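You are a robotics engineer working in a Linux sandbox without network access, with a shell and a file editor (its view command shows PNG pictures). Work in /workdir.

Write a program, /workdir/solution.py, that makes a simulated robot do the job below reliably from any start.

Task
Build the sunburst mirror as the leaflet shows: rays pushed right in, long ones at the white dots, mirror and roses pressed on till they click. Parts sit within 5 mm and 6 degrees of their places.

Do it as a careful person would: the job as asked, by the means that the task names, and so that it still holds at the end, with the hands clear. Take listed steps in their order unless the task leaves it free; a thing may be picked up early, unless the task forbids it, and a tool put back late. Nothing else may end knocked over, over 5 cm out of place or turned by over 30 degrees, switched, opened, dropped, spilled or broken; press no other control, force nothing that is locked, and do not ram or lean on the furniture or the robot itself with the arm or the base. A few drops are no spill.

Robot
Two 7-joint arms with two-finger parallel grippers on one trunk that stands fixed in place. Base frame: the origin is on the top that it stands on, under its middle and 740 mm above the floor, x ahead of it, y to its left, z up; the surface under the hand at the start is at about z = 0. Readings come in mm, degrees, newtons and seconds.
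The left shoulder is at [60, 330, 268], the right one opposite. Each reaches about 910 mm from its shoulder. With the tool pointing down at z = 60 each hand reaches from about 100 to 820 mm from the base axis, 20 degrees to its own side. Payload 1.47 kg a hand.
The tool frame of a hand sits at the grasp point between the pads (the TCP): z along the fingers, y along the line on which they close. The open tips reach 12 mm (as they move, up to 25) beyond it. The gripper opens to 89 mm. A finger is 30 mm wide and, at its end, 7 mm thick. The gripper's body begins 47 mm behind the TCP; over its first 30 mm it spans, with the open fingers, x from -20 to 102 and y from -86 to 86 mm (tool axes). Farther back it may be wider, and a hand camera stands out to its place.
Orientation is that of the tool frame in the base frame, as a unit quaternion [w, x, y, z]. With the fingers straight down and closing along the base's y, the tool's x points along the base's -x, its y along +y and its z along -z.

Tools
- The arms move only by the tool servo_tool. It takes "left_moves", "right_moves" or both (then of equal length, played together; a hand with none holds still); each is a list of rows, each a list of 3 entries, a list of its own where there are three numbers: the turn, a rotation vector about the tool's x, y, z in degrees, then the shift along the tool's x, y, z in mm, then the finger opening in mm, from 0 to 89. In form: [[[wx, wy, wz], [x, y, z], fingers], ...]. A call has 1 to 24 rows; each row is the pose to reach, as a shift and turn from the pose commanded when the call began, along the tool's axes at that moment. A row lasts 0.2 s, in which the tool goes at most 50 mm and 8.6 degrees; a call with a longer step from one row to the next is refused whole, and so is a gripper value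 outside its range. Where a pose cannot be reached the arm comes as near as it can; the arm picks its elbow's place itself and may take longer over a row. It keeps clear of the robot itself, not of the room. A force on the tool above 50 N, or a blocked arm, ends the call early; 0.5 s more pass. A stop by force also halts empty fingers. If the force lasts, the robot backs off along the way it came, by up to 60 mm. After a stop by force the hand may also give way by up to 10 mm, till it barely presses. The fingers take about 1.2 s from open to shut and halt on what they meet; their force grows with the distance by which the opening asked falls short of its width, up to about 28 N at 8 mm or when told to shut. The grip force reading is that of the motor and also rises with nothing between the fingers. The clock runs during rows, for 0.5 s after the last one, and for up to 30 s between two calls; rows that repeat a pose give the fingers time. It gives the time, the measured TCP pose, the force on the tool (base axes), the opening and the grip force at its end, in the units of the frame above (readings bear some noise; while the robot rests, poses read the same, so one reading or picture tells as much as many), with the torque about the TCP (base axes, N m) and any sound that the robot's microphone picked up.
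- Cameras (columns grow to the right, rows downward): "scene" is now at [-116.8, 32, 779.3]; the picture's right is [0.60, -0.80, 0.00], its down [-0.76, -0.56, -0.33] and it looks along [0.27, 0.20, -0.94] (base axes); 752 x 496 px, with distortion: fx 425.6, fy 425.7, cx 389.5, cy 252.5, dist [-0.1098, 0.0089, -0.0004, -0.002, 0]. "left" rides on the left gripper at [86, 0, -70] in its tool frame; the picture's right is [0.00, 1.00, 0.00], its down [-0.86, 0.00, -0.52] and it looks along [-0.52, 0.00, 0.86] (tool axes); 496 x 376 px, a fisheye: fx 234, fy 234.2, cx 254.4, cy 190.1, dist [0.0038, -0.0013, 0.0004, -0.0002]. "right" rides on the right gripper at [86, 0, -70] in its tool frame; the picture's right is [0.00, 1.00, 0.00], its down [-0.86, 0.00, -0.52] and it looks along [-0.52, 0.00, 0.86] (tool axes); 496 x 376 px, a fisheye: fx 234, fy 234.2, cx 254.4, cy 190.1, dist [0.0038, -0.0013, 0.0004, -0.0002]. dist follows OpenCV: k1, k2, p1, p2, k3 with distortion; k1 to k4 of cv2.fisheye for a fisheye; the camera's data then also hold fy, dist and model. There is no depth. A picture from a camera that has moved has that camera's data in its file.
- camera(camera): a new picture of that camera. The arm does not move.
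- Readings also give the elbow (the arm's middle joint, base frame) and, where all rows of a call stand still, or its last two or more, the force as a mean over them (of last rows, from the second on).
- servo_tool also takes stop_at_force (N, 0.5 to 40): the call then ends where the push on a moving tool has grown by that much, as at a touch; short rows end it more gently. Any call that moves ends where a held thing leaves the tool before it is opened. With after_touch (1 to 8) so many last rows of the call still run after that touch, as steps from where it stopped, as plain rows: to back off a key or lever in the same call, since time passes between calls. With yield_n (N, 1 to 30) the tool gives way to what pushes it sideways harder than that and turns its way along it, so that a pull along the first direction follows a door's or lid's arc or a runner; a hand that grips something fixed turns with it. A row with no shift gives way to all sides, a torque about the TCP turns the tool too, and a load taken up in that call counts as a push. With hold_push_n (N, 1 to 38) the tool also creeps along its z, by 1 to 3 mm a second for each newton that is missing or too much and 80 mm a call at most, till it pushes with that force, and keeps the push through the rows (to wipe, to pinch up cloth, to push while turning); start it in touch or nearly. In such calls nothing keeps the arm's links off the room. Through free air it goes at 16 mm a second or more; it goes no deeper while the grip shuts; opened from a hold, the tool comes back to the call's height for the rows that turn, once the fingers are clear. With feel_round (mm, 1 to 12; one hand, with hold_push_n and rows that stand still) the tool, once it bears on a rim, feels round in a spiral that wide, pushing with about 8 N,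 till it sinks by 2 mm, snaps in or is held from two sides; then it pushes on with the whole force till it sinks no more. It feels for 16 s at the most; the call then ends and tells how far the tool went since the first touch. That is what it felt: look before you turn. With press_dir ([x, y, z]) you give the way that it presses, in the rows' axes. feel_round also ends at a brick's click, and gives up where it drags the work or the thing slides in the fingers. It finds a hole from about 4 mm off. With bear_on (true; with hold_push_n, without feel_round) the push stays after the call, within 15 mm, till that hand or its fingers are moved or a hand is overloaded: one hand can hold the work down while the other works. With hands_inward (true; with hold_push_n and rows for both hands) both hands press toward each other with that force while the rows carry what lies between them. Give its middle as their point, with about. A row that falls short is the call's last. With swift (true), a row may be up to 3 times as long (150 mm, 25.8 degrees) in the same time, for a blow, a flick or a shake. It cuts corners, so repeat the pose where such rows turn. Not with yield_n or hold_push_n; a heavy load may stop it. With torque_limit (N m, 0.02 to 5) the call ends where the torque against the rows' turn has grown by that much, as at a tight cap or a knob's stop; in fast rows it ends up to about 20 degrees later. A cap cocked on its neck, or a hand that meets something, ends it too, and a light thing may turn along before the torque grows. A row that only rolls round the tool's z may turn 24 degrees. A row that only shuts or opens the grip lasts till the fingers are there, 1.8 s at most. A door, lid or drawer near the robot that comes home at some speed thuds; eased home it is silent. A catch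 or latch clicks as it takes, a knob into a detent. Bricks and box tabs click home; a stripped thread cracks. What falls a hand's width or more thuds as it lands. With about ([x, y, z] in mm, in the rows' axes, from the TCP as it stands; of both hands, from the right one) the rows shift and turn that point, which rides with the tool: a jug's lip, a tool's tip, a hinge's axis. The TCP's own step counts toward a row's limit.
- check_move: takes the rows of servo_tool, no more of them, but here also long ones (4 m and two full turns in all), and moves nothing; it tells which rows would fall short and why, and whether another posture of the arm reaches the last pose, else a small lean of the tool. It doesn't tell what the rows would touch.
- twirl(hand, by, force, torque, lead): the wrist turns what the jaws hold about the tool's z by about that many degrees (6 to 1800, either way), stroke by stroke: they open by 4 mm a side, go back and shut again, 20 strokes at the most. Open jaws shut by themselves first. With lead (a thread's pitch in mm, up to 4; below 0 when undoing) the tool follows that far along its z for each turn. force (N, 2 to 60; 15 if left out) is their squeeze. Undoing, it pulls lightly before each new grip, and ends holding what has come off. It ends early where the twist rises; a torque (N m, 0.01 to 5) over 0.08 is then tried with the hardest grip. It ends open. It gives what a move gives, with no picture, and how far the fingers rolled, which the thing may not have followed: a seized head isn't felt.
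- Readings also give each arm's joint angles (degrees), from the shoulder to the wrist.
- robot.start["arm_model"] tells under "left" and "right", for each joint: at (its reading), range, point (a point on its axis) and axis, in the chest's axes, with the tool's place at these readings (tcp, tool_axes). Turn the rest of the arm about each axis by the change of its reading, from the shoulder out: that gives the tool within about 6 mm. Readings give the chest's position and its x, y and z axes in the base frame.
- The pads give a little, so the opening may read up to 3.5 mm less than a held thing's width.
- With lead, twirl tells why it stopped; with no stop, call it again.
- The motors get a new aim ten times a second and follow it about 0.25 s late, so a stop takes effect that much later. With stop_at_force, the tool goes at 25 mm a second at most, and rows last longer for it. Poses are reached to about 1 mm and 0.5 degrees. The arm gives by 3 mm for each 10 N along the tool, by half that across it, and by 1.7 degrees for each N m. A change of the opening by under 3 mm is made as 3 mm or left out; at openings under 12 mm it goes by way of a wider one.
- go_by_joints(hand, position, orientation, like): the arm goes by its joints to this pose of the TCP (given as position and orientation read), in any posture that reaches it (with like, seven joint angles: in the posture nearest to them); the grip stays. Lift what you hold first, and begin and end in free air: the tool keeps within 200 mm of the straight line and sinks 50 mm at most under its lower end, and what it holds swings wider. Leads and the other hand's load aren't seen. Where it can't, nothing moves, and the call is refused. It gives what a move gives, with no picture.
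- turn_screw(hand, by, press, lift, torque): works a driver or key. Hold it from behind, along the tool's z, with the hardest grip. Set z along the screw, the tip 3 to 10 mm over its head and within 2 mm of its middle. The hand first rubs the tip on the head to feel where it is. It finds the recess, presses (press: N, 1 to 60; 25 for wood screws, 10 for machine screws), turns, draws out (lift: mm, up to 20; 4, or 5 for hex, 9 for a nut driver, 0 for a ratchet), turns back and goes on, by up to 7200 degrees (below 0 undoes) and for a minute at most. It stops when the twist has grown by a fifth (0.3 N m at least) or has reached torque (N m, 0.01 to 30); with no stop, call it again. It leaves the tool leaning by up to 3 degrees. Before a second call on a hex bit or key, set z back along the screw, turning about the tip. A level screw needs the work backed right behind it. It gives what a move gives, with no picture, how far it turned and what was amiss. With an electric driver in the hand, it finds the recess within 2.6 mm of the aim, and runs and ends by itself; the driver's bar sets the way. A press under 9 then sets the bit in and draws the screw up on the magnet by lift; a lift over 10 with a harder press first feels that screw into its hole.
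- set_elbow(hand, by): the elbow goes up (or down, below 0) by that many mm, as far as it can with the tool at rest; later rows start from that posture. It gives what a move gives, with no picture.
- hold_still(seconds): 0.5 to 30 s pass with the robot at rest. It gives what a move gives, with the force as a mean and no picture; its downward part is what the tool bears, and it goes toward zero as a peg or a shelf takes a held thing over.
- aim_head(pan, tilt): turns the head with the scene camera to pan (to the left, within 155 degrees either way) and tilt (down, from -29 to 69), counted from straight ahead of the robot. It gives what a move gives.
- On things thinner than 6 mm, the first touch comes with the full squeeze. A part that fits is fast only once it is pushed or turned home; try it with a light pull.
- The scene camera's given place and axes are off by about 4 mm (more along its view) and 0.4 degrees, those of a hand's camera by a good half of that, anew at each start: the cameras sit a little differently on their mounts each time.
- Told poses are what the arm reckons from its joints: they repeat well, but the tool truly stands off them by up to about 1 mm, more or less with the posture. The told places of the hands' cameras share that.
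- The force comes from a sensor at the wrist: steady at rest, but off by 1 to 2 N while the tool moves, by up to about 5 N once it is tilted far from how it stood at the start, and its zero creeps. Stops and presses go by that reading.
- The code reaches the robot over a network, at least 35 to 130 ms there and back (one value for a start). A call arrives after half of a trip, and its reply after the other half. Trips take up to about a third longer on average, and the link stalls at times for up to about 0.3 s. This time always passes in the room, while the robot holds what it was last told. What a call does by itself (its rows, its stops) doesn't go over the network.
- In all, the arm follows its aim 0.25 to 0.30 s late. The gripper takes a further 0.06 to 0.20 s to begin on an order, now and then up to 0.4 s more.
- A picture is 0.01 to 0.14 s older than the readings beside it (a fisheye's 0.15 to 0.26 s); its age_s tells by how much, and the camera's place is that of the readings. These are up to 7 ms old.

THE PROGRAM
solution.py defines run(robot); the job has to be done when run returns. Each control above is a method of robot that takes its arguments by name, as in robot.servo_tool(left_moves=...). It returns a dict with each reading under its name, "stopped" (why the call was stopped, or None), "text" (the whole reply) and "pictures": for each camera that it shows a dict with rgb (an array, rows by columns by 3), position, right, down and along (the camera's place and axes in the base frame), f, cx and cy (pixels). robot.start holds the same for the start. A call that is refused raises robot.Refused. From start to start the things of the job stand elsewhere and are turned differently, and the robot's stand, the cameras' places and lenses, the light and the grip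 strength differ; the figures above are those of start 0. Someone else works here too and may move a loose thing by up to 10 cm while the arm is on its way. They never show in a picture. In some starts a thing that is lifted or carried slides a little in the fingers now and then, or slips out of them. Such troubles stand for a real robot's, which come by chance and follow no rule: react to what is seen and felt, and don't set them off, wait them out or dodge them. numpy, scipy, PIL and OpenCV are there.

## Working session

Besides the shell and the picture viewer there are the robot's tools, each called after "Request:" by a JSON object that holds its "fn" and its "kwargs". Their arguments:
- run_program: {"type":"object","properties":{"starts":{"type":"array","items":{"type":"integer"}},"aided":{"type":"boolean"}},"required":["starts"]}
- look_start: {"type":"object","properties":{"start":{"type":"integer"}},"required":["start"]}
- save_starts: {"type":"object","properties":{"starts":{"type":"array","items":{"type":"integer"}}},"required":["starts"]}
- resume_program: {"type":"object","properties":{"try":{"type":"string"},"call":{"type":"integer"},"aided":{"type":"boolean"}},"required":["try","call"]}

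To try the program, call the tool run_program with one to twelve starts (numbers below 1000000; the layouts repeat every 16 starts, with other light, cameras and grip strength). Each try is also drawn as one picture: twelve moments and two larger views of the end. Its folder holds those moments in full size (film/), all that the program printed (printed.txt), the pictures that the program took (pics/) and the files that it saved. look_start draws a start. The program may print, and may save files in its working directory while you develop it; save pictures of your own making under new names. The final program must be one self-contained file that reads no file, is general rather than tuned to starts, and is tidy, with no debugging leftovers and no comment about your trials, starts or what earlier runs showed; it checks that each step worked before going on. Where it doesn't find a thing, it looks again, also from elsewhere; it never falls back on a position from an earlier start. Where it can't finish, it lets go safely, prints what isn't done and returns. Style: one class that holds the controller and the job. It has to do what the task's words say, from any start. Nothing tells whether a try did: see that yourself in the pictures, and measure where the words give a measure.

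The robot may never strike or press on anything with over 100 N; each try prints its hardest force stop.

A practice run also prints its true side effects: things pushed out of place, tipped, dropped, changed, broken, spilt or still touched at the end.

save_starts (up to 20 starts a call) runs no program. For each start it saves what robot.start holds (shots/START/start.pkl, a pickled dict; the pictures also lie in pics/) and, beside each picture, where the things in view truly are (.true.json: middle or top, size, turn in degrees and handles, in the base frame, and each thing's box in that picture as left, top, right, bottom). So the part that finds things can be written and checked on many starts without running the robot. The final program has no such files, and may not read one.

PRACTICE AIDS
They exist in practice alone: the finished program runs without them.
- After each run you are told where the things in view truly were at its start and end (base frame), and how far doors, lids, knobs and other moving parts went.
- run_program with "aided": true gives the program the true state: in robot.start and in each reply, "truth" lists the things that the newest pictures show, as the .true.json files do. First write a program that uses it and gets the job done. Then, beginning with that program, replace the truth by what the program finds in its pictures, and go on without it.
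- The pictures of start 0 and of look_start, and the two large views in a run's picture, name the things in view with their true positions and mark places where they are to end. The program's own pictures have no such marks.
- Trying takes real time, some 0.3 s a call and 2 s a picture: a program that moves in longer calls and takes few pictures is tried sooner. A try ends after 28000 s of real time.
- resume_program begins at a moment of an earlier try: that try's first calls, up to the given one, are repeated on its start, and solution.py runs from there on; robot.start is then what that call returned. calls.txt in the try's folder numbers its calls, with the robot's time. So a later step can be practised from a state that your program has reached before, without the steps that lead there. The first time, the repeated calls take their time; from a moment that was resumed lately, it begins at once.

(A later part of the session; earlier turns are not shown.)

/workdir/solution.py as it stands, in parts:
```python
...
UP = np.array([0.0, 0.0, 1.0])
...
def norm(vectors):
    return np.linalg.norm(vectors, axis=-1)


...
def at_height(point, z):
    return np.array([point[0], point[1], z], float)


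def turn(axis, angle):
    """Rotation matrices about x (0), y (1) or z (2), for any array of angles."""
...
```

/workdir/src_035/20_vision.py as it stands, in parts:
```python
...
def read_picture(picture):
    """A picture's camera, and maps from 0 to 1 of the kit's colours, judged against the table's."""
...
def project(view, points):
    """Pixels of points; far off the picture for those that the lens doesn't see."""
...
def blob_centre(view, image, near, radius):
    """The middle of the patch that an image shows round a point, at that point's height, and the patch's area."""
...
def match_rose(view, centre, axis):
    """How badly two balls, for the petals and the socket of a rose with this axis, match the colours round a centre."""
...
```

View /workdir/runs/035_start66/film.png

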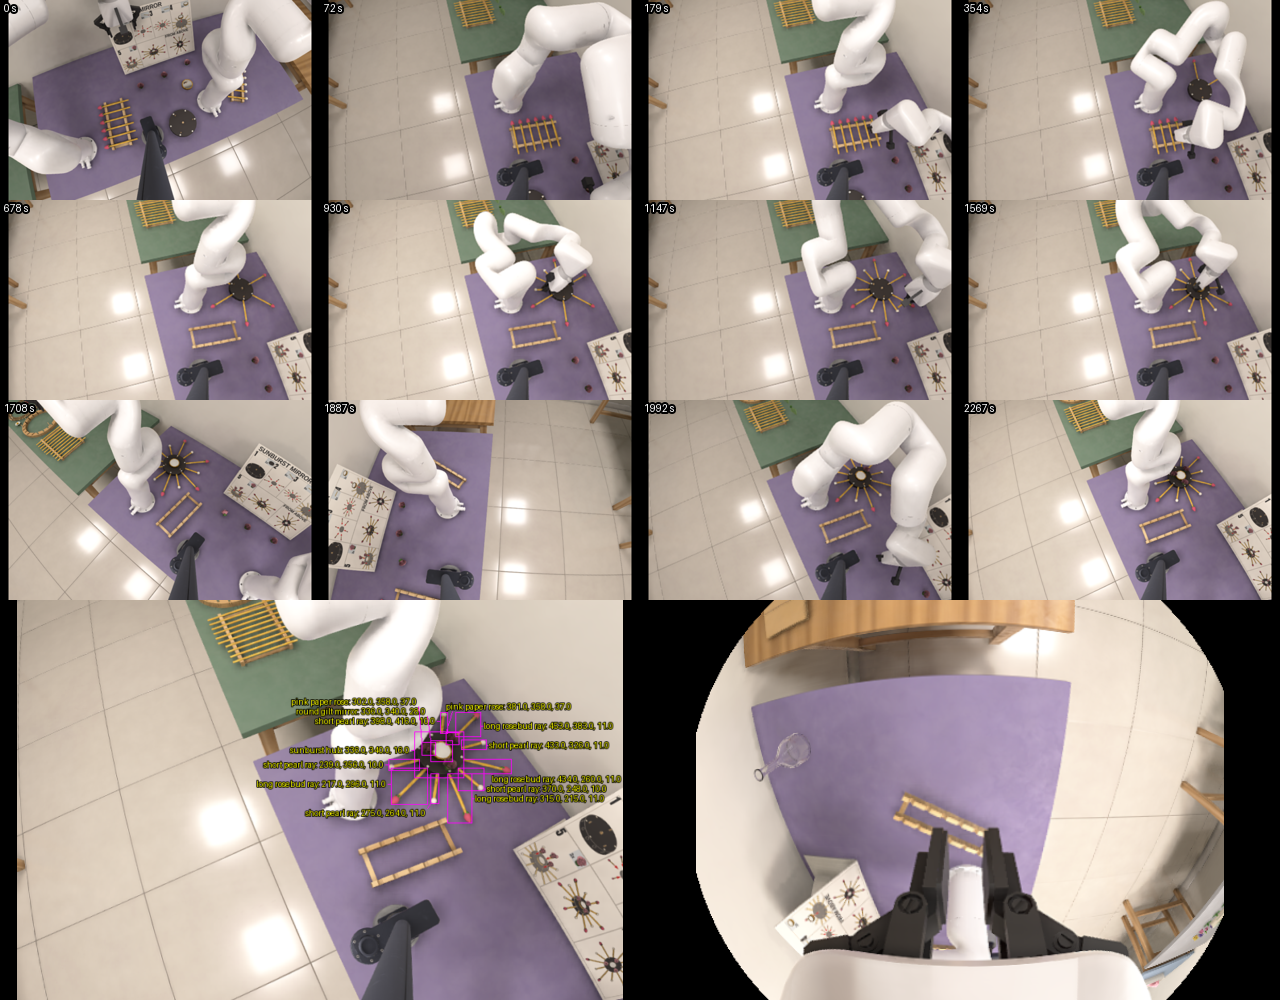

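```bash
cd /workdir && ls runs/035_start66/pics/*.png | sed 's/.*\///' | sort -n | tail -45 | tr '\n' ' '; echo; awk '$1>1085' runs/035_start66/calls.txt | awk '{printf "%s:%s:%s ", $1,$2,substr($4,1,2)}'; echo; sed -n 534,554p src/20_vision.py; grep -n "def blob_centre" -A14 src/20_vision.py; sed -n 326,392p src/30_class.py; grep -n "def peg_angles" -A12 src/20_vision.py
```

```text
1115_left.png 1118_left.png 1120_left.png 1122_left.png 1124_left.png 1128_right.png 1130_right.png 1132_right.png 1134_right.png 1137_scene.png 1139_scene.png 1141_scene.png 1143_left.png 1145_left.png 1147_left.png 1149_left.png 1152_left.png 1160_left.png 1175_left.png 1178_left.png 1186_left.png 1206_left.png 1214_left.png 1235_left.png 1252_left.png 1272_left.png 1276_left.png 1285_left.png 1301_left.png 1303_left.png 1305_left.png 1307_left.png 1309_left.png 1312_left.png 1325_left.png 1327_left.png 1329_left.png 1331_left.png 1333_left.png 1341_right.png 1357_left.png 1359_left.png 1361_left.png 1363_left.png 1365_left.png 
1086:1905.9:ca 1087:1908.2:go 1088:1908.3:ca 1089:1913.2:se 1090:1915.5:go 1091:1915.6:ca 1092:1917.0:se 1093:1919.3:se 1094:1920.2:se 1095:1921.5:se 1096:1923.2:se 1097:1926.0:go 1098:1928.8:go 1099:1928.9:ca 1100:1931.8:se 1101:1933.4:se 1102:1934.9:se 1103:1936.4:se 1104:1937.8:se 1105:1939.3:se 1106:1940.8:se 1107:1942.2:se 1108:1943.7:se 1109:1945.2:se 1110:1946.4:se 1111:1947.9:se 1112:1949.4:go 1113:1950.9:se 1114:1951.0:ca 1115:1953.1:se 1116:1955.1:go 1117:1955.2:ca 1118:1956.9:se 1119:1959.2:se 1120:1960.1:se 1121:1961.3:se 1122:1963.0:se 1123:1965.0:go 1124:1966.5:go 1125:1966.7:ca 1126:1968.8:se 1127:1970.2:se 1128:1971.7:se 1129:1973.2:se 1130:1974.8:se 1131:1976.3:se 1132:1977.8:se 1133:1979.4:se 1134:1980.9:se 1135:1983.8:go 1136:1985.9:go 1137:1987.8:se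 1138:1989.7:se 1139:1990.5:se 1140:1991.6:se 1141:1993.3:se 1142:1994.6:se 1143:1995.6:go 1144:1995.7:ca 1145:1997.3:se 1146:1999.6:se 1147:2000.5:se 1148:2002.5:se 1149:2004.2:se 1150:2005.9:go 1151:2007.8:go 1152:2007.9:ca 1153:2009.9:se 1154:2011.4:se 1155:2012.9:se 1156:2014.3:se 1157:2015.8:se 1158:2017.3:se 1159:2018.8:se 1160:2020.2:se 1161:2021.8:se 1162:2023.3:se 1163:2024.7:se 1164:2026.2:se 1165:2027.7:se 1166:2029.1:se 1167:2030.7:se 1168:2032.8:se 1169:2034.0:se 1170:2035.5:se 1171:2039.2:go 1172:2040.9:se 1173:2041.0:ca 1174:2043.4:se 1175:2045.8:go 1176:2047.9:se 1177:2049.3:se 1178:2050.8:se 1179:2052.3:se 1180:2053.7:se 1181:2055.2:se 1182:2056.7:se 1183:2058.1:se 1184:2059.6:se 1185:2061.0:se 1186:2062.9:se 1187:2064.2:se 1188:2066.3:go 1189:2068.3:se 1190:2068.4:ca 1191:2070.8:se 1192:2072.8:go 1193:2074.9:se 1194:2076.4:se 1195:2077.9:se 1196:2079.4:se 1197:2080.9:se 1198:2082.3:se 1199:2083.8:se 1200:2085.3:se 1201:2086.8:se 1202:2088.3:se 1203:2089.8:se 1204:2091.2:se 1205:2093.1:se 1206:2094.3:se 1207:2096.4:go 1208:2098.5:se 1209:2098.6:ca 1210:2101.4:se 1211:2104.5:go 1212:2108.2:go 1213:2108.3:ca 1214:2110.6:se 1215:2112.9:se 1216:2113.8:se 1217:2115.6:se 1218:2117.3:se 1219:2120.2:go 1220:2123.4:go 1221:2124.9:go 1222:2125.0:ca 1223:2127.0:se 1224:2128.5:se 1225:2130.0:se 1226:2131.4:se 1227:2132.9:se 1228:2134.4:se 1229:2135.8:se 1230:2137.3:se 1231:2138.8:se 1232:2140.3:se 1233:2141.8:se 1234:2142.8:se 1235:2144.3:se 1236:2149.0:go 1237:2150.7:se 1238:2150.8:ca 1239:2153.4:go 1240:2153.5:ca 1241:2156.8:go 1242:2156.9:ca 1243:2162.2:go 1244:2162.3:ca 1245:2163.8:go 1246:2163.9:ca 1247:2165.8:se 1248:2168.1:go 1249:2168.2:ca 1250:2170.5:se 1251:2172.6:se 1252:2173.4:se 1253:2174.9:se 1254:2176.3:se 1255:2177.8:se 1256:2179.3:se 1257:2181.2:se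 1258:2182.4:se 1259:2184.1:se 1260:2188.3:go 1261:2190.2:se 1262:2190.3:ca 1263:2192.5:go 1264:2192.6:ca 1265:2194.8:go 1266:2194.9:ca 1267:2197.3:go 1268:2197.4:ca 1269:2203.9:go 1270:2204.0:ca 1271:2206.2:se 1272:2210.3:go 1273:2211.9:go 1274:2213.4:go 1275:2214.7:go 1276:2217.7:go 1277:2217.8:ca 1278:2219.8:se 1279:2221.9:se 1280:2222.7:se 1281:2224.2:se 1282:2225.7:se 1283:2227.2:se 1284:2228.6:se 1285:2230.5:se 1286:2231.8:se 1287:2233.4:se 1288:2236.5:go 1289:2238.7:go 1290:2241.7:go 1291:2244.2:go 1292:2246.8:go 1293:2246.9:ca 1294:2249.7:go 1295:2249.8:ca 1296:2253.0:go 1297:2253.1:ca 1298:2259.6:go 1299:2259.7:ca 1300:2262.2:go 1301:2262.3:ca 1302:2264.5:go 1303:2266.5:go 1304:2267.4:go 
def in_clear_view(view, point):
    """Whether a hand's camera sees the point steeply from above, well clear of the fingers."""
    right, down, along = (point - view.eye) @ view.axes / norm(point - view.eye)
    return -0.9 < down / along < 0.12 and abs(right) < 0.6 and (view.eye - point)[2] > 0.82 * norm(view.eye - point)


def measure_fit(view, seat):
    """How far the ray at this seat stands out and its middle aside; zeros for a mirror or rose; None for no part."""
    if seat.kind == "rose":
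        petals = ramp(sample(view, view.blush, level_grid(seat.at + 20 * UP, 9, 1.0)), 0.17, 0.23)
        return (0, 0) if petals.mean() > 0.4 else None
    if seat.kind == "mirror":
        rim = sample(view, view.gold, seat.at + 9 * UP + 26.5 * heading(np.arange(360)))
        return (0, 0) if rim.mean() > 0.25 else None
    ray = RAYS[seat.kind]
    lying = Record(kind=seat.kind, at=seat.at, axis=seat.axis + (ray.head_radius - HOLE_Z) / ray.head_at * UP)
    lying = centre_on_rod(view, lying, HOLE_DEPTH + 10)
    gap = head_shift(view, lying) if lying and norm(lying.at - seat.at) < 5 else None
    if gap is None or not -6 < gap + ray.glare < LANE - 1:
        return None
    return gap + ray.glare, (middle_of(lying) - middle_of(seat)) @ np.cross(UP, seat.axis)
465:def blob_centre(view, image, near, radius):
466-    """The middle of the patch that an image shows round a point, at that point's height, and the patch's area."""
467-    for _ in range(4):
468-        grid = level_grid(near, radius, 0.5)
469-        weight = sample(view, image, grid) * (norm(grid - near) < radius) + 1e-9
470-        near = np.tensordot(weight, grid, 2) / weight.sum()
471-    return near, weight.sum() / 4
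472-
473-
474-def match_rose(view, centre, axis):
475-    """How badly two balls, for the petals and the socket of a rose with this axis, match the colours round a centre."""
476-    grid = level_grid(centre, 36, 1.5).reshape(-1, 3)
477-    sights = (grid - view.eye) / norm(grid - view.eye)[:, None]
478-    balls = centre - view.eye + np.outer([0, -19], axis)
479-    for _ in range(2):
    def explore(self):
        """Finds the parts; the first time also the table, the leaflet, the racks and whatever else stands about."""
        for hand in () if self.scene else HANDS:
            azimuth = yaw_of(self.position(hand) - SHOULDER[hand]) * JOINT_SIGN[hand][0]
            self.move(hand, at_height(self.position(hand), 400), pace=40)
            self.swing(hand, np.array([azimuth, *SURVEYING]))
        views = self.survey()
        if not self.scene:
            table = find_table(views)
            self.scene = Record(table=table, leaflet=find_leaflet(table), racks={}, tall=[])
        self.loose = []
        hubs = self.search(views, "hub", 1)
        if not hubs:
            raise RuntimeError("the hub was not found")
        if self.hub:
            hubs[0].yaw = self.hub.yaw + wrap(hubs[0].yaw - self.hub.yaw, 60)
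        self.hub = hubs[0]
        if self.site and hub_shift(self.hub, self.site) < (200 if self.fitted() else 50):
            self.inspect([place for place in self.places if place.kind in self.stages_begun])
        for kind in STAGES:
            wanted = sum(place.kind == kind and not place.filled for place in self.places)
            self.loose += self.search(views, kind, wanted)
        if not self.site:
            self.scene.racks = find_racks(self.scene.table, self.loose)
            self.note_tall_things(views)
        self.snap_to_racks()

    def measure_racks(self):
        """Takes the racks' exact places from a close look at the rays in them."""
        for kind in self.scene.racks:
            rays = [ray for ray in self.loose if ray.kind == kind and self.is_racked(ray)]
            view = rays and self.view_from_above(np.mean([middle_of(ray) for ray in rays], 0), 220, HANDS,
                                                 yaw_of(-rays[0].axis), (-0.3, 0, 0.95))
            if view:
                rays = [measure_ray(view, seen, [(RACK_Z, RACK_Z)]) for seen in spot_rays(view, self.scene, kind)]
                self.scene.racks.update(find_racks(self.scene.table, list(filter(None, rays))))
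        self.snap_to_racks()

    def note_tall_things(self, views):
        """Finds what else stands on the table, with a closer look at whatever is not made out."""
        self.scene.tall = find_tall_things(views, self.scene.table, self.scene.leaflet, self.slabs())
        closer = [self.view_from_above(at + 100 * UP, 370, HANDS, yaw_of(at), (-0.4, 0, 0.92))
                  for at, radius in self.scene.tall if radius > VASE.radius]
        if any(closer):
            views = [*views, *filter(None, closer)]
            self.scene.tall = find_tall_things(views, self.scene.table, self.scene.leaflet, self.slabs())

    def search(self, views, kind, count):
        """So many loose parts of a kind. While any is missing, more views are added from elsewhere."""
        known = [slab for part in self.loose for slab in outline(part)]
        while count:
            parts = merge_sightings([seen for view in views for seen in spot(view, self.scene, kind)
                                     if np.median(slab_distance(known, part_balls(seen))) > 4
                                     and not any(self.is_fitted(view, seen, place) for place in self.places)])
            if len(parts) >= count or len(views) > 30:
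                return parts[:count]
            views += self.survey()
        return []

    def is_fitted(self, view, seen, place):
        """Whether a sighting is of the part that sits at this place of the hub."""
        if not place.filled or place.kind != seen.kind:
            return False
        part = self.seated(place)
        if seen.kind in RAYS:
            return seen.axis @ part.axis > 0.98 and norm((seen.at - part.at - place.gap * part.axis)[:2]) < 24
        return norm((along_sight(view, part.at + 19 * UP, 19) - seen.at)[:2]) < 24
347:def peg_angles(view, hub):
348-    """The angles on the hub of the three dots at which the roses' pegs stand."""
349-    pegs = hub.at + PEG_RING * heading(hub.yaw + np.arange(0, 360, 60)) + (PEG_TOP - 2) * UP
350-    wood = np.maximum(ramp(view.yellow, 0, 0.3), view.rose)
351-    seen = sample(view, wood, pegs[:, None, None] + level_grid(np.zeros(3), 2, 1.0)).mean((1, 2))
352-    return range(60 if np.median(seen[1::2]) > np.median(seen[::2]) else 0, 360, 120)
353-
354-
355-def remount(view, mount):
356-    """The view with its camera shifted (mm) and turned (degrees) along the camera's own axes."""
357-    return Record(**{**vars(view), "eye": view.eye + view.axes @ mount[:3],
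358-                     "axes": view.axes @ Rotation.from_rotvec(mount[3:], degrees=True).as_matrix()})
359-
```

```bash
cd /workdir && cat > /tmp/m1.py <<'EOF'
import sys,json,numpy as np,cv2
sys.path.insert(0,'/workdir')
import solution as S
from PIL import Image
def load(d,n):
    j=json.load(open(f'{d}/pics/{n}.json'));j['rgb']=np.array(Image.open(f'{d}/pics/{n}.png').convert('RGB'));return j
d='runs/035_start66'
print(json.load(open(d+'/pics/1214_left.json')))
T=[]
for n in (1152,1160,1175,1178,1186,1206,1214,1235,1252,1272,1285,1301):
    im=cv2.imread(f'{d}/pics/{n}_left.png')[40:340,100:420].copy();im=cv2.resize(im,None,fx=1.25,fy=1.25,interpolation=cv2.INTER_CUBIC);cv2.putText(im,str(n),(5,20),0,.7,(0,255,255),2);T.append(im)
cv2.imwrite('/tmp/m.png',np.vstack([np.hstack(T[i:i+4]) for i in (0,4,8)]))
EOF
dev/py /tmp/m1.py; sed -n 1,60p src/20_vision.py; sed -n 474,488p src/20_vision.py; cat dev/st.py | head -40
```

```text
Traceback (most recent call last):
 File "/tmp/m1.py", line 8, in <module>
 print(json.load(open(d+'/pics/1214_left.json')))
 ~~~~^^^^^^^^^^^^^^^^^^^^^^^^^^
FileNotFoundError: [Errno 2] No such file or directory: 'runs/035_start66/pics/1214_left.json'


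# ---------------------------------------------------------------- pictures

def ramp(values, none, full):
    return np.clip((values - none) / (full - none), 0, 1)


def blur(image, sigma):
    return cv2.GaussianBlur(image.astype(np.float32), (0, 0), sigma)


def read_picture(picture):
    """A picture's camera, and maps from 0 to 1 of the kit's colours, judged against the table's."""
    left, _, right = np.linalg.svd(np.array([picture["right"], picture["down"], picture["along"]]).T)
    levels = np.log(blur(picture["rgb"], 0.7) + 8)
    light, red, blue = levels[..., 1], levels[..., 0] - levels[..., 1], levels[..., 2] - levels[..., 1]
    cloth = (red + blue > 0.2) & (np.abs(red - blue) < 0.2) & (light > 4)
    if cloth.sum() > 2000:
        red, blue = red - np.median(red[cloth]) + 0.14, blue - np.median(blue[cloth]) + 0.16
        light = light - np.median(light[cloth])
    else:
        light = light - 4.8
    neutral = ramp(red + blue, 0.2, 0.12) * ramp(blue, -0.3, -0.2)
    return Record(
        eye=np.array(picture["position"], float), axes=left @ right, fisheye=picture["model"] == "fisheye",
        focal=np.array([picture["f"], picture["fy"]]), middle=np.array([picture["cx"], picture["cy"]]),
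        dist=np.array(picture["dist"], float), light=light,
        lit=(ndimage.minimum_filter(light, 5) > -2.1).astype(np.float32),
        table=ramp(red + blue, 0.13, 0.21) * ramp(red, 0.32, 0.26) * ramp(light, -1.5, -1.2),
        yellow=-blue, blush=red * ramp(blue, -0.1, -0.04), gold=ramp(blue, -0.25, -0.5) * ramp(red, 0.02, 0.1),
        pink=ramp(red, 0.5, 0.66) * ramp(blue, -0.05, 0.05) * ramp(light + red, -0.25, -0.05),
        rose=ramp(red, 0.22, 0.32) * ramp(red, 0.72, 0.62) * ramp(blue, -0.16, -0.06) * ramp(light, 0.2, 0),
        petal=ramp(red - blue, 0.1, 0.2) * ramp(red, 0.72, 0.62) * ramp(blue, -0.16, -0.06),
        green=ramp(red, 0.04, -0.08) * ramp(blue, -0.08, -0.2),
        dark=neutral * ramp(light, 0.15, -0.1), white=neutral * ramp(light, 0.05, 0.35))


def project(view, points):
    """Pixels of points; far off the picture for those that the lens doesn't see."""
    x, y, z = np.moveaxis((points - view.eye) @ view.axes, -1, 0)
    k, off_axis = view.dist, np.hypot(x, y) + 1e-9
    angle = np.arctan2(off_axis, z)
    if view.fisheye:
        scale = angle * np.polyval([*k[3::-1], 1], angle ** 2) / off_axis
        u, v = x * scale, y * scale
    else:
        x, y = x / np.maximum(z, 1), y / np.maximum(z, 1)
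        r2 = x * x + y * y
        scale = 1 + r2 * (k[0] + r2 * (k[1] + r2 * k[4]))
        u = x * scale + 2 * k[2] * x * y + k[3] * (r2 + 2 * x * x)
        v = y * scale + 2 * k[3] * x * y + k[2] * (r2 + 2 * y * y)
    pixels = np.stack([u, v], -1) * view.focal + view.middle
    return np.where((angle < (1.05 if view.fisheye else 0.9))[..., None], pixels, -999.0)


def sample(view, image, points):
    """An image's values where it shows these points, zero where it doesn't."""
    pixels = project(view, points)
    return ndimage.map_coordinates(image, [pixels[..., 1], pixels[..., 0]], order=1, output=np.float32)
def match_rose(view, centre, axis):
    """How badly two balls, for the petals and the socket of a rose with this axis, match the colours round a centre."""
    grid = level_grid(centre, 36, 1.5).reshape(-1, 3)
    sights = (grid - view.eye) / norm(grid - view.eye)[:, None]
    balls = centre - view.eye + np.outer([0, -19], axis)
    for _ in range(2):
        chords = np.array([[15.0], [9.0]]) ** 2 - norm(np.cross(balls[:, None], sights)) ** 2
        depths = np.where(chords > 0, balls @ sights.T - np.sqrt(np.abs(chords)), np.inf)
        shown = (chords > 0) & (depths == depths.min(0))
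        balls = balls + centre - grid[shown.any(0)].mean(0)
    misfit = np.abs(shown - np.stack([sample(view, view.petal, grid), sample(view, view.green, grid)])).sum(1) @ (1, 2)
    at = along_sight(view, view.eye + balls[0], FALLEN_Z) - ROUND["rose"].waist * UP
    return Record(at=at, axis=axis, misfit=misfit)


"""load(run, call) -> builder in the state of that moment, with a mock robot."""
import sys,glob,re;sys.path.insert(0,'/workdir/dev')
from mock import *
def load(run,call):
    calls=sorted(int(re.findall(r'state(\d+)',f)[0]) for f in glob.glob(f'/workdir/runs/{run}/state*.pkl'));call=max(c for c in calls if c<=call)
    d=pickle.load(open(f'/workdir/runs/{run}/state{call}.pkl','rb'));w=pickle.load(open(f"/workdir/runs/{run}/world{d['world']}.pkl",'rb'))
    r=Rob();b=M(r);r.b=b;b.cnt=collections.Counter();b.log=[];b.s=run
    b.scene=Record(table=w[0],leaflet=w[1],tall=w[2],racks=d.pop('racks'));vars(b).update(d);[vars(p).setdefault("axis",UP) for p in b.loose];b.snap_to_racks()
    b.R={n:o for n,name,o in pickle.load(open(f'/workdir/runs/{run}/replies.pkl','rb'))}
    o=b.R[max(n for n in b.R if n<=call and 'left_joint angles' in b.R[n])]
    for h in HANDS: r.q[h]=np.array(o[h+'_joint angles'],float)
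    b.state=r.rep();b.first=b.slabs();return b
def world(s):
    r=Rob();b=M(r);r.b=b;b.s=s;b.explore();b.cnt=collections.Counter();b.log=[];return b
def why(b,part,hands=HANDS,top=6):
    out=[];slabs=b.slabs(without=part)
    for h in hands:
        for st in grasp_styles(part):
            pose=grasp_pose(part,st)
            if pose is None: continue
            p,a=pose;op=KIT[part.kind].opening;g=finger_gap(slabs,p,a,op);q=inverse_kinematics(h,p,a)
            if not len(q): continue
            c=b.clearances(h,q,arm_balls(h,max(op,44)));i=c.min(1).argmax()
            out.append((min(c[i].min(),g),h,(st.spin,st.pitch,st.roll,st.slide),round(g,1),c[i],q[i]))
    for o in sorted(out,key=lambda o:-o[0])[:top]: print(*o[1:])
import pics
class Run:
    def __init__(s,run):
        s.d=f'/workdir/runs/{run}';a=pickle.load(open(s.d+'/replies.pkl','rb'));s.R={n:o for n,_,o in a}
        fs=sorted((f for f in glob.glob(s.d+'/pics/*.png') if '/000_' not in f),key=lambda f:int(f.split('/')[-1].split('_')[0]))
        s.F=dict(zip([n for n,k,_ in a if k=='camera'],fs));s.L=[(int(l[:4]),l[12:].strip()) for l in open(s.d+'/log.txt',errors='ignore') if l[:4].strip().isdigit()]
        s.mounts=pickle.load(open(max(glob.glob(s.d+'/state*.pkl'),key=lambda f:int(re.findall(r'state(\d+)',f)[0])),'rb'))['mounts']
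    def view(s,n):
        f=s.F[n];return remount(read_picture(pics.load(f)),s.mounts.get(f.split('_')[-1][:-4],np.zeros(6)))
    def hand(s,n): return s.F[n].split('_')[-1][:-4]
    def pose(s,n):
        h=s.hand(n);o=s.R[max(k for k in s.R if k<n and h+'_position' in s.R[k])];return np.array(o[h+'_position']),Rotation.from_quat(np.roll(o[h+'_orientation'],-1)).as_matrix()
    def true(s,n,name,near): return min((t for t in s.R[n]['truth'] if name in t['name']),key=lambda t:norm(np.array(t['centre'])-near),default=None)
def vec(t): return np.array(t.strip('[]').replace(',',' ').split(),float)
def tile(ims,n):
```

View /tmp/m.png

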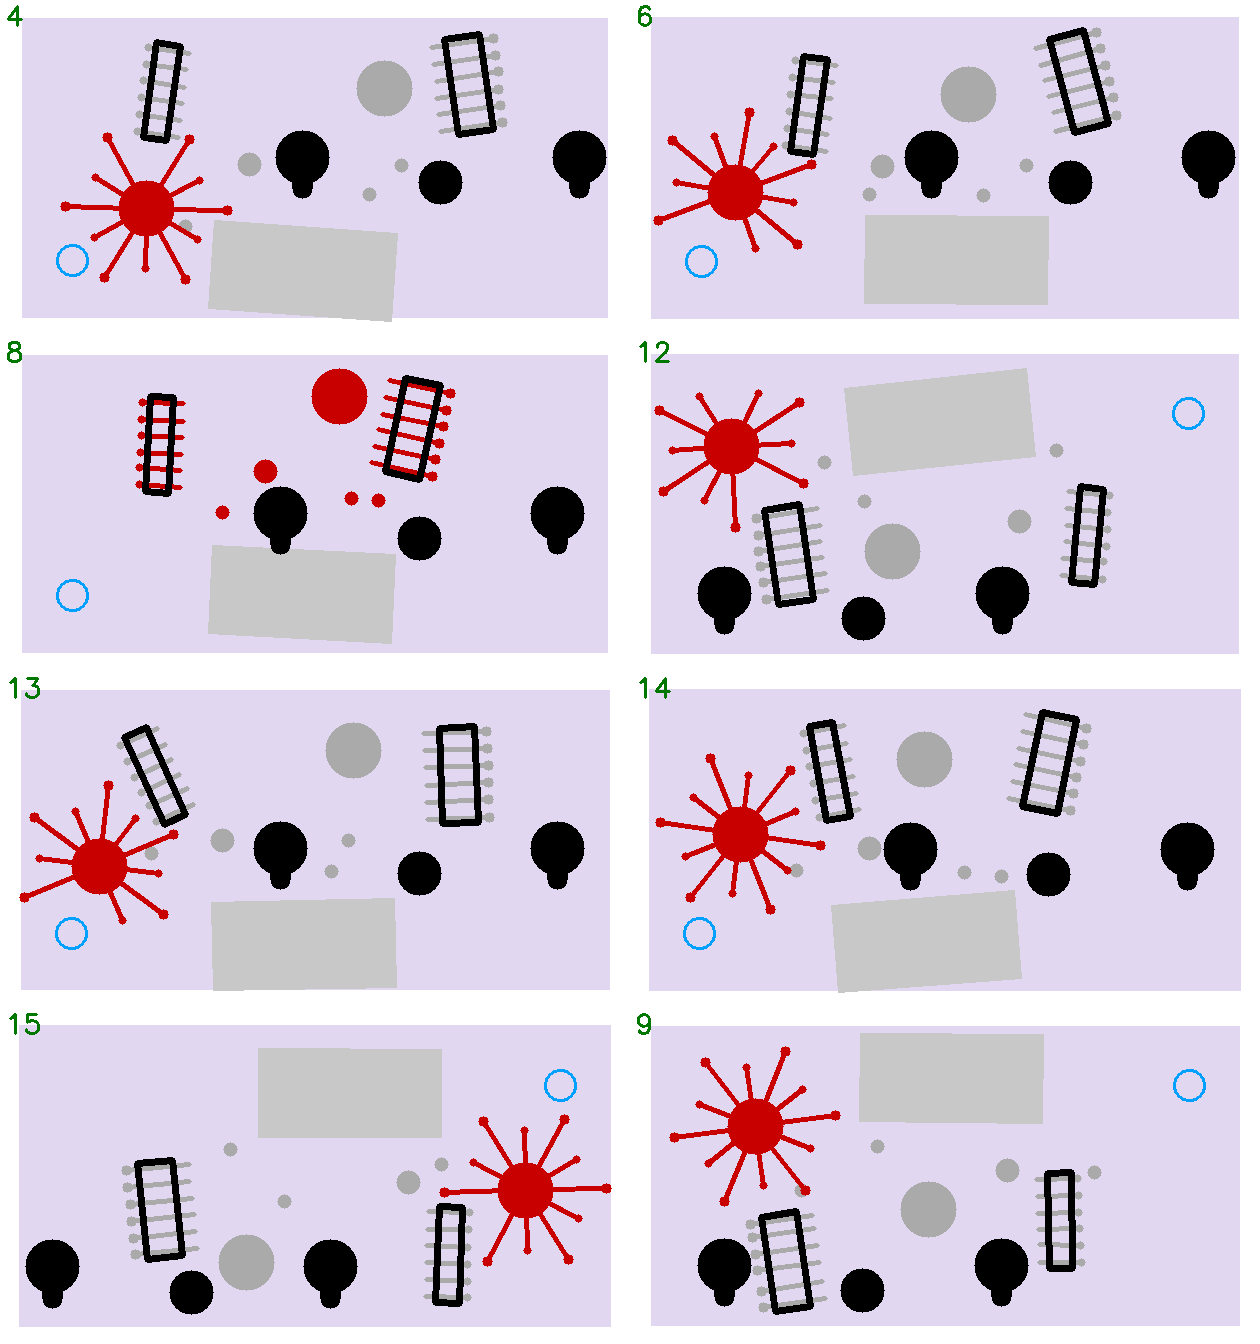

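```bash
cd /workdir && sed -i "s#d='runs#d='/workdir/runs#; s#/tmp/m.png#/tmp/m66.png#" /tmp/m1.py && dev/py /tmp/m1.py; cat dev/pics.py | head -30
```

```text
{'position': [372.8, 308.6, 207.1], 'right': [-0.646, -0.7633, -0.001], 'down': [-0.6522, 0.5513, 0.5204], 'along': [-0.3966, 0.3369, -0.8539], 'f': 234.0, 'cx': 254.4, 'cy': 190.1, 'fy': 234.2, 'dist': [0.0038, -0.0013, 0.0004, -0.0002], 'model': 'fisheye', 'age_s': 0.207}
import json,glob,numpy as np
from PIL import Image
def load(f):
    f=f[:-4] if f.endswith('.png') else f
    d=json.load(open(f+'.json'));d['rgb']=np.array(Image.open(f+'.png').convert('RGB'));return d
```

View /tmp/m66.png

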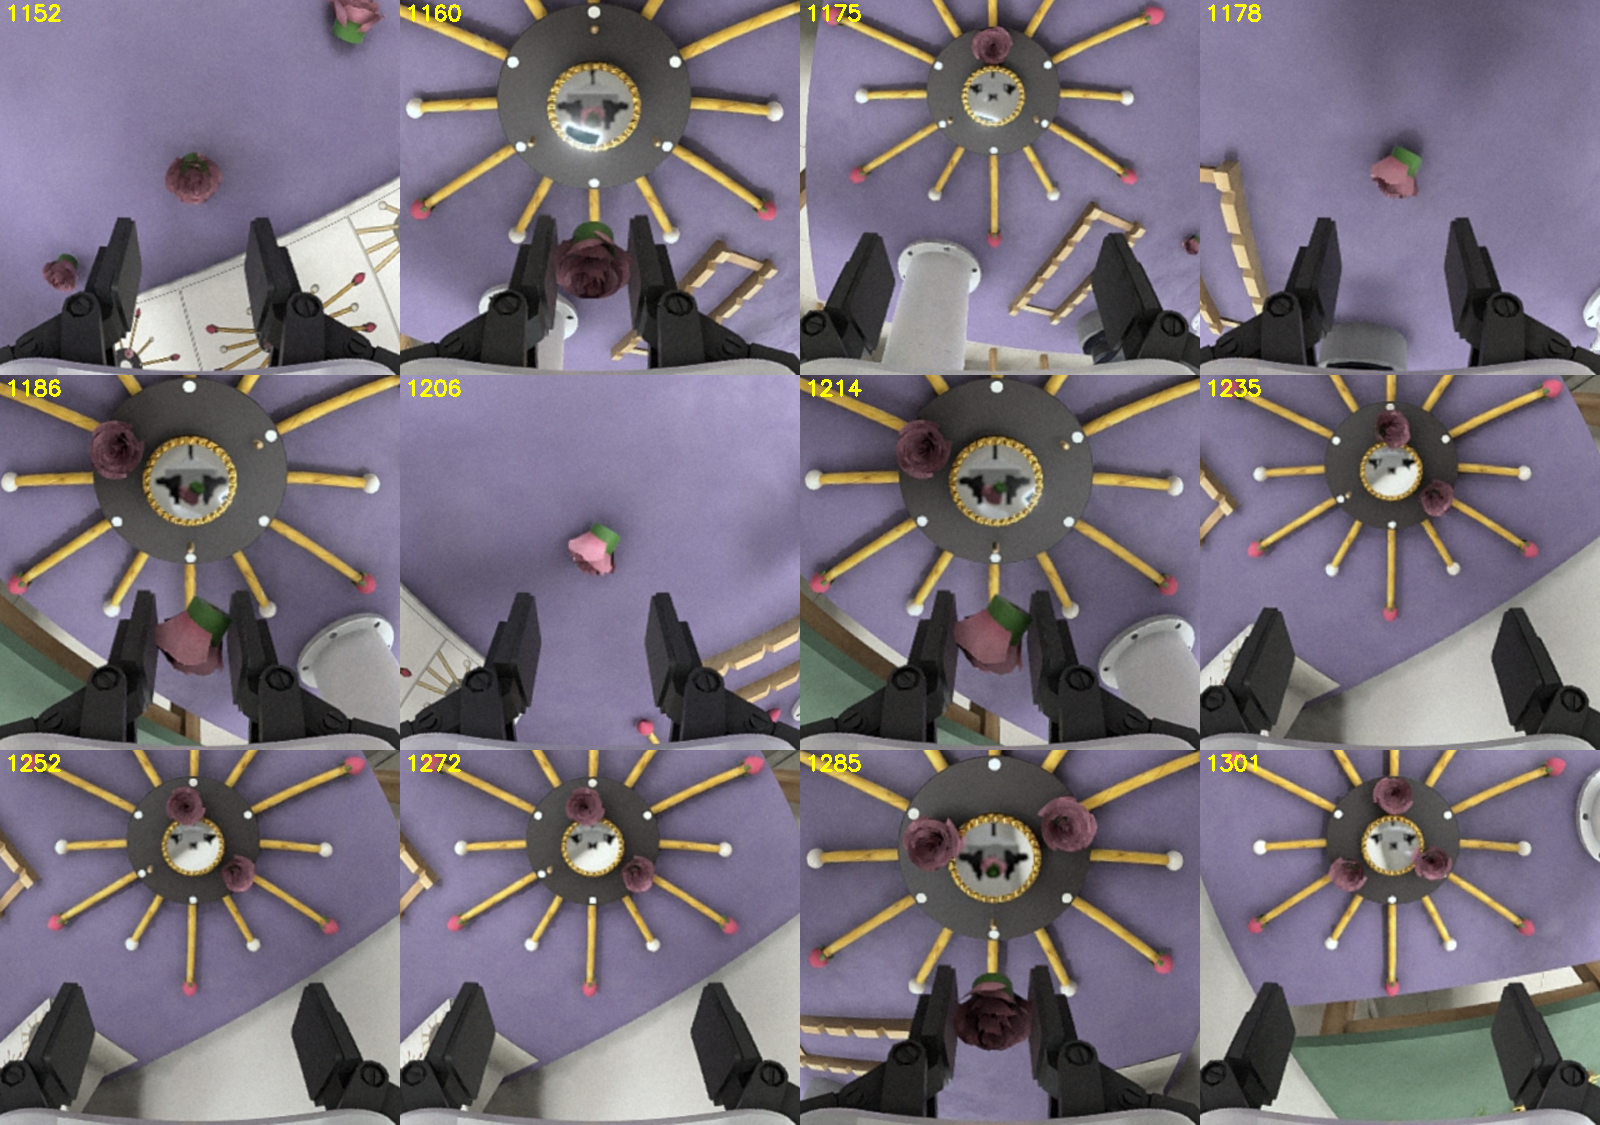

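```bash
cd /workdir && cat > /tmp/m2.py <<'EOF'
import sys,glob,json,numpy as np,cv2
sys.path.insert(0,'/workdir');sys.path.insert(0,'/workdir/dev')
from solution import *
import pics
np.set_printoptions(precision=1,suppress=True)
from multiprocessing import Pool
def one(f):
    j=json.load(open(f[:-4]+'.json'))
    if not 130<j['position'][2]<215: return
    p=pics.load(f);v=read_picture(p)
    A=v.axes;tz=A@np.array([0,-0.52,0.86])*1; tx=A@np.array([0,-0.86,-0.52])
    tz=A@np.array([0,0.52,0.86]) if (A@np.array([0,0.52,0.86]))[2]<tz[2] else tz
    tx=A@np.array([0,-0.86,0.52]);tcp=v.eye-86*tx+70*tz
    c=tcp+62*tz-12*UP
    if not 10<c[2]<45: return
    centre,area=blob_centre(v,v.petal+v.green,at_height(c,16),30)
    if area<450 or norm((centre-c)[:2])>30: return
    g=blob_centre(v,v.green,centre,30)
    fits=[(match_rose(v,centre,turn(2,yaw)@turn(1,t)@UP).misfit,t,yaw) for t in (66,105,125,145,165) for yaw in range(0,360,10)] if g[1]>20 else [(9999,0,0)]
    b=min(fits);u=match_rose(v,centre,UP).misfit
    px=project(v,centre).astype(int);im=cv2.resize(p['rgb'][max(px[1]-35,0):px[1]+35,px[0]-35:px[0]+35,::-1],(126,126),interpolation=cv2.INTER_CUBIC)
    cv2.putText(im,f'{g[1]:.0f} {b[0]/u:.2f} {b[1]}',(2,12),0,.42,(0,255,255),1);cv2.putText(im,f.split('/')[3][2:].replace('_start','/')+' '+f.split('/')[-1].split('_')[0],(2,122),0,.4,(255,255,255),1)
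    return g[1],b[0]/u,f,im,centre
F=[f for r in ('035_*','034_start55','03[123]*','02[5-9]*') for f in glob.glob(f'/workdir/runs/{r}/pics/*t.png')]
with Pool(8) as P: R=[r for r in P.map(one,F,chunksize=20) if r]
R.sort(key=lambda r:-r[0]);print(len(F),len(R),np.array([r[0] for r in R]))
T=[r[3] for r in R[:60]];T+=[T[0]*0]*(60-len(T))
cv2.imwrite('/tmp/m66b.png',np.vstack([np.hstack(T[i:i+10]) for i in range(0,60,10)]))
for r in R:
    if '_start66' in r[2]: print(r[2][-14:],r[:2],r[4])
EOF
nproc; time timeout 100 dev/py /tmp/m2.py; grep -n "def spot_roses" -A22 src/20_vision.py; grep -n "def spot(" -A22 src/20_vision.py
```

```text
2
3525 0 []
Traceback (most recent call last):
 File "/tmp/m2.py", line 27, in <module>
 T=[r[3] for r in R[:60]];T+=[T[0]*0]*(60-len(T))
 ~^^^
IndexError: list index out of range
208:def spot_roses(view, scene):
209-    """Roses: dark petals if they stand, a green socket beside bright petals if they have fallen over."""
210-    grid, seen = open_grid(view, scene, 19.0)
211-    dark, bright, green, buds = (sample(view, image, grid) for image in (view.rose, view.petal, view.green, view.pink))
212-    standing = ring_mean(dark, 2.0, 0, 16) - ring_mean(dark, 2.0, 24, 30)
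213-    fallen = ring_mean(bright + green, 2.0, 0, 16) - ring_mean(bright + green, 2.0, 24, 30)
214-    score = np.maximum(standing, np.minimum(fallen, 6 * ring_mean(green, 2.0, 0, 22))) - 3 * ring_mean(buds, 2.0, 0, 16)
215-    score *= seen & (table_inset(scene.table, grid) > 0)
216-    return [sighting(view, "rose", at_height(at, 0), 1.0, yaw=0.0, axis=UP) for at in peaks(score, grid, 0.4, 15)]
217-
218-
219-def spot_mirror(view, scene):
220-    """The mirror: a disc that hides the table, with gold on its rim and none inside."""
221-    grid, seen = open_grid(view, scene, 5.0)
222-    gold, table = sample(view, view.gold, grid), sample(view, view.table, grid)
223-    score = ring_mean(table, 2.0, 34, 40) - 2 * ring_mean(table, 2.0, 0, 29)
224-    score -= 3 * ring_mean(gold + sample(view, view.rose, grid), 2.0, 0, 18)
225-    score *= seen & (ring_mean(gold, 2.0, 23, 31) > 0.03) & (table_inset(scene.table, grid) > 0)
226-    return [sighting(view, "mirror", at_height(at, 0), 1.0, yaw=0.0) for at in peaks(score, grid, 0.55, 21)]
227-
228-
229-def spot_hub(view, scene):
230-    """The hub: a dark disc with six bright dots. Its yaw is that of a dot."""
252:def spot(view, scene, kind):
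253-    if kind in RAYS:
254-        return spot_rays(view, scene, kind)
255-    return {"hub": spot_hub, "mirror": spot_mirror, "rose": spot_roses}[kind](view, scene)
256-
257-
258-def merge_sightings(sightings):
259-    """One record for each part, the best attested first."""
260-    parts = []
261-    for seen in sorted(sightings, key=lambda seen: -seen.weight):
262-        same = [part for part in parts if norm((middle_of(part) - middle_of(seen))[:2]) < 22]
263-        if same:
264-            same[0].score += seen.score
265-        else:
266-            parts.append(Record(**vars(seen)))
267-    return sorted(parts, key=lambda part: -part.score)
268-
269-
270-def find_dots(view, hub):
271-    """The white dots of a roughly known hub that no rose hides: their angles on it, and where they are seen."""
272-    angles, places = [], []
273-    for angle in range(0, 360, 60):
274-        grid = level_grid(hub.at + DOT_RING * heading(hub.yaw + angle) + DOT_Z * UP, 12, 0.4)
real	0m13.881s
user	0m21.401s
sys	0m5.307s
```

View /tmp/m66b.png

```text
The path /tmp/m66b.png does not exist. Please provide a valid path.
```

```bash
cd /workdir && sed -i '/^    tz=A@np.array(\[0,0.52/d; s/tx=A@np.array(\[0,-0.86,0.52\]);//' /tmp/m2.py && time timeout 200 dev/py /tmp/m2.py
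```

```text
3525 611 [367.8 304.8 229.6 225.4 225.1 221.9 217.7 211.7 207.2 202.7 202.6 173.8
 171.6 171.2 168.2 167.9 166.9 163.5 136.5 133.6 132.3 132 131.1 130.4
 115.3 109.9 100 92.7 91.2 90.4 88.9 88.2 86.8 76.8 76.3 72.2
 72.2 71.1 67.6 67.1 63.6 61.8 61.4 60.8 60.1 59.5 59.1 58.9
 56 55.6 54.2 53.3 51.4 51.1 46.4 45.9 45.3 45 42.7 42.4
 40 37 35.6 35.4 34.7 33.5 33.3 32.3 31.8 31.2 29.2 28.
 26.4 26.3 26.1 25.9 25.5 25.1 24.4 23.7 23.1 22.6 22 21.8
 21.6 20.8 20.6 20.3 20.2 20.1 19.7 19.7 19.6 19.5 19.4 18.4
 18.2 17.5 17.4 16.8 15.1 15.1 14.9 14.5 14.4 14.4 13.9 13.8
 13.1 11.9 11.1 10.7 10.5 10.4 9.3 9.3 9 8.8 8.8 8.6
 7.3 7.2 5 4.5 4.5 4.4 4.2 4.1 3.8 3.7 3.7 3.6
 3.6 3.5 3.2 2.9 2.8 2.7 2.7 2.7 2.3 2 2 1.9
 1.8 1.8 1.8 1.4 1.3 1.3 1.3 1.2 1.1 1 1 1.
 0.9 0.9 0.8 0.8 0.6 0.6 0.6 0.5 0.5 0.5 0.5 0.5
 0.5 0.5 0.4 0.4 0.4 0.4 0.4 0.4 0.3 0.3 0.3 0.3
 0.3 0.3 0.3 0.3 0.2 0.2 0.2 0.2 0.2 0.2 0.2 0.2
 0.1 0.1 0.1 0.1 0.1 0.1 0.1 0.1 0.1 0.1 0.1 0.1
 0.1 0.1 0.1 0.1 0.1 0.1 0.1 0.1 0.1 0.1 0.1 0.1
 0.1 0.1 0.1 0.1 0.1 0.1 0.1 0.1 0.1 0.1 0.1 0.1
 0.1 0.1 0.1 0.1 0.1 0 0 0 0 0 0 0.
 0 0 0 0 0 0 0 0 0 0 0 0.
 0 0 0 0 0 0 0 0 0 0 0 0.
 0 0 0 0 0 0 0 0 0 0 0 0.
 0 0 0 0 0 0 0 0 0 0 0 0.
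 0 0 0 0 0 0 0 0 0 0 0 0.
 0 0 0 0 0 0 0 0 0 0 0 0.
 0 0 0 0 0 0 0 0 0 0 0 0.
 0 0 0 0 0 0 0 0 0 0 0 0.
 0 0 0 0 0 0 0 0 0 0 0 0.
 0 0 0 0 0 0 0 0 0 0 0 0.
 0 0 0 0 0 0 0 0 0 0 0 0.
 0 0 0 0 0 0 0 0 0 0 0 0.
 0 0 0 0 0 0 0 0 0 0 0 0.
 0 0 0 0 0 0 0 0 0 0 0 0.
 0 0 0 0 0 0 0 0 0 0 0 0.
 0 0 0 0 0 0 0 0 0 0 0 0.
 0 0 0 0 0 0 0 0 0 0 0 0.
 0 0 0 0 0 0 0 0 0 0 0 0.
 0 0 0 0 0 0 0 0 0 0 0 0.
 0 0 0 0 0 0 0 0 0 0 0 0.
 0 0 0 0 0 0 0 0 0 0 0 0.
 0 0 0 0 0 0 0 0 0 0 0 0.
 0 0 0 0 0 0 0 0 0 0 0 0.
 0 0 0 0 0 0 0 0 0 0 0 0.
 0 0 0 0 0 0 0 0 0 0 0 0.
 0 0 0 0 0 0 0 0 0 0 0 0.
 0 0 0 0 0 0 0 0 0 0 0 0.
 0 0 0 0 0 0 0 0 0 0 0 0.
 0 0 0 0 0 0 0 0 0 0 0 0.
 0 0 0 0 0 0 0 0 0 0 0 0.
 0 0 0 0 0 0 0 0 0 0 0 ]
/1045_left.png (np.float32(173.77448), np.float64(0.6900984199935335)) [268 -36.8 16 ]
/1088_left.png (np.float32(171.63943), np.float64(0.7576930907261674)) [268.4 -37.7 16 ]
s/249_left.png (np.float32(171.2204), np.float64(1.0691122630609753)) [380.1 336.9 16 ]
/1053_left.png (np.float32(168.19476), np.float64(0.7320008815794562)) [268 -37.4 16 ]
/1178_left.png (np.float32(167.91193), np.float64(0.8691853291716979)) [232.7 -36.4 16 ]
/1049_left.png (np.float32(166.94556), np.float64(0.7530421097165167)) [268.3 -36.7 16 ]
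/1206_left.png (np.float32(163.45093), np.float64(0.9380745673924122)) [210.8 -83.1 16 ]
/1111_left.png (np.float32(136.4501), np.float64(0.6590167342214632)) [230.4 -36.1 16 ]
/1047_left.png (np.float32(132.26474), np.float64(0.769304247318355)) [269.3 -37.7 16 ]
/1115_left.png (np.float32(131.95247), np.float64(0.6799834810089621)) [230.3 -36.2 16 ]
/1051_left.png (np.float32(131.06189), np.float64(0.775325887445838)) [268.6 -37.7 16 ]
/1107_left.png (np.float32(130.39813), np.float64(0.6564206613226194)) [230 -36.5 16 ]
s/988_left.png (np.float32(91.15911), np.float64(0.6251667022074189)) [271.3 -35 16 ]
/1312_left.png (np.float32(88.90962), np.float64(0.981651338455423)) [390.3 360.3 16 ]
s/992_left.png (np.float32(76.32976), np.float64(0.6360644488273839)) [271.9 -34.6 16 ]
s/996_left.png (np.float32(72.24366), np.float64(0.6898751743542775)) [271.6 -34.5 16 ]
/1152_left.png (np.float32(29.1879), np.float64(1.2909759397996612)) [280.3 -169.6 16 ]
s/990_left.png (np.float32(25.921621), np.float64(0.6081513804327692)) [272.3 -34.2 16 ]
s/994_left.png (np.float32(20.792007), np.float64(0.5867299979380686)) [271.3 -34.3 16 ]
/1113_left.png (np.float32(16.84512), np.float64(55.874297882953314)) [228.2 -33.8 16 ]
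/1109_left.png (np.float32(15.075269), np.float64(56.44742052361304)) [227.6 -34.3 16 ]
/1276_left.png (np.float32(2.866614), np.float64(82.36271037947654)) [305.1 -312.4 16 ]
1341_right.png (np.float32(0.98562527), np.float64(10.817327834197934)) [350.7 286.6 16 ]
/1029_left.png (np.float32(0.44632912), np.float64(11.593793436800793)) [370.9 305 16 ]
s/948_left.png (np.float32(0.043136433), np.float64(97.28407151753522)) [264.4 -34.1 16 ]
s/667_left.png (np.float32(0.03308015), np.float64(9.322729255709833)) [383.2 308.8 16 ]
s/865_left.png (np.float32(0.0061910567), np.float64(8.66388390673964)) [369.4 320.9 16 ]
/785_right.png (np.float32(0.004767769), np.float64(8.644583581424406)) [333.5 299.6 16 ]
/598_right.png (np.float32(3.66025e-06), np.float64(10.09344368226723)) [374.6 290.9 16 ]
/367_right.png (np.float32(3.66025e-06), np.float64(8.213745601917587)) [379.1 297.4 16 ]
/819_right.png (np.float32(3.66025e-06), np.float64(8.58404147579796)) [351.5 299.3 16 ]
s/194_left.png (np.float32(3.66025e-06), np.float64(7.871028298177298)) [353 364.5 16 ]
s/479_left.png (np.float32(3.66025e-06), np.float64(10.283960614718934)) [356.1 366.4 16 ]
s/804_left.png (np.float32(3.66025e-06), np.float64(8.030544999055529)) [371.4 325.5 16 ]
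s/741_left.png (np.float32(3.66025e-06), np.float64(7.629581781284996)) [369.3 346.6 16 ]
/329_right.png (np.float32(3.66025e-06), np.float64(12.887473411617774)) [361.8 286.1 16 ]
/563_right.png (np.float32(3.66025e-06), np.float64(8.391495772228645)) [323.3 297.5 16 ]
s/722_left.png (np.float32(3.66025e-06), np.float64(7.860648395612874)) [363.5 307.3 16 ]
s/432_left.png (np.float32(3.66025e-06), np.float64(9.365094453199056)) [367.6 363 16 ]
s/165_left.png (np.float32(3.66025e-06), np.float64(8.119471253780858)) [379.8 339.9 16 ]
real	0m27.679s
user	0m48.522s
sys	0m5.889s
```

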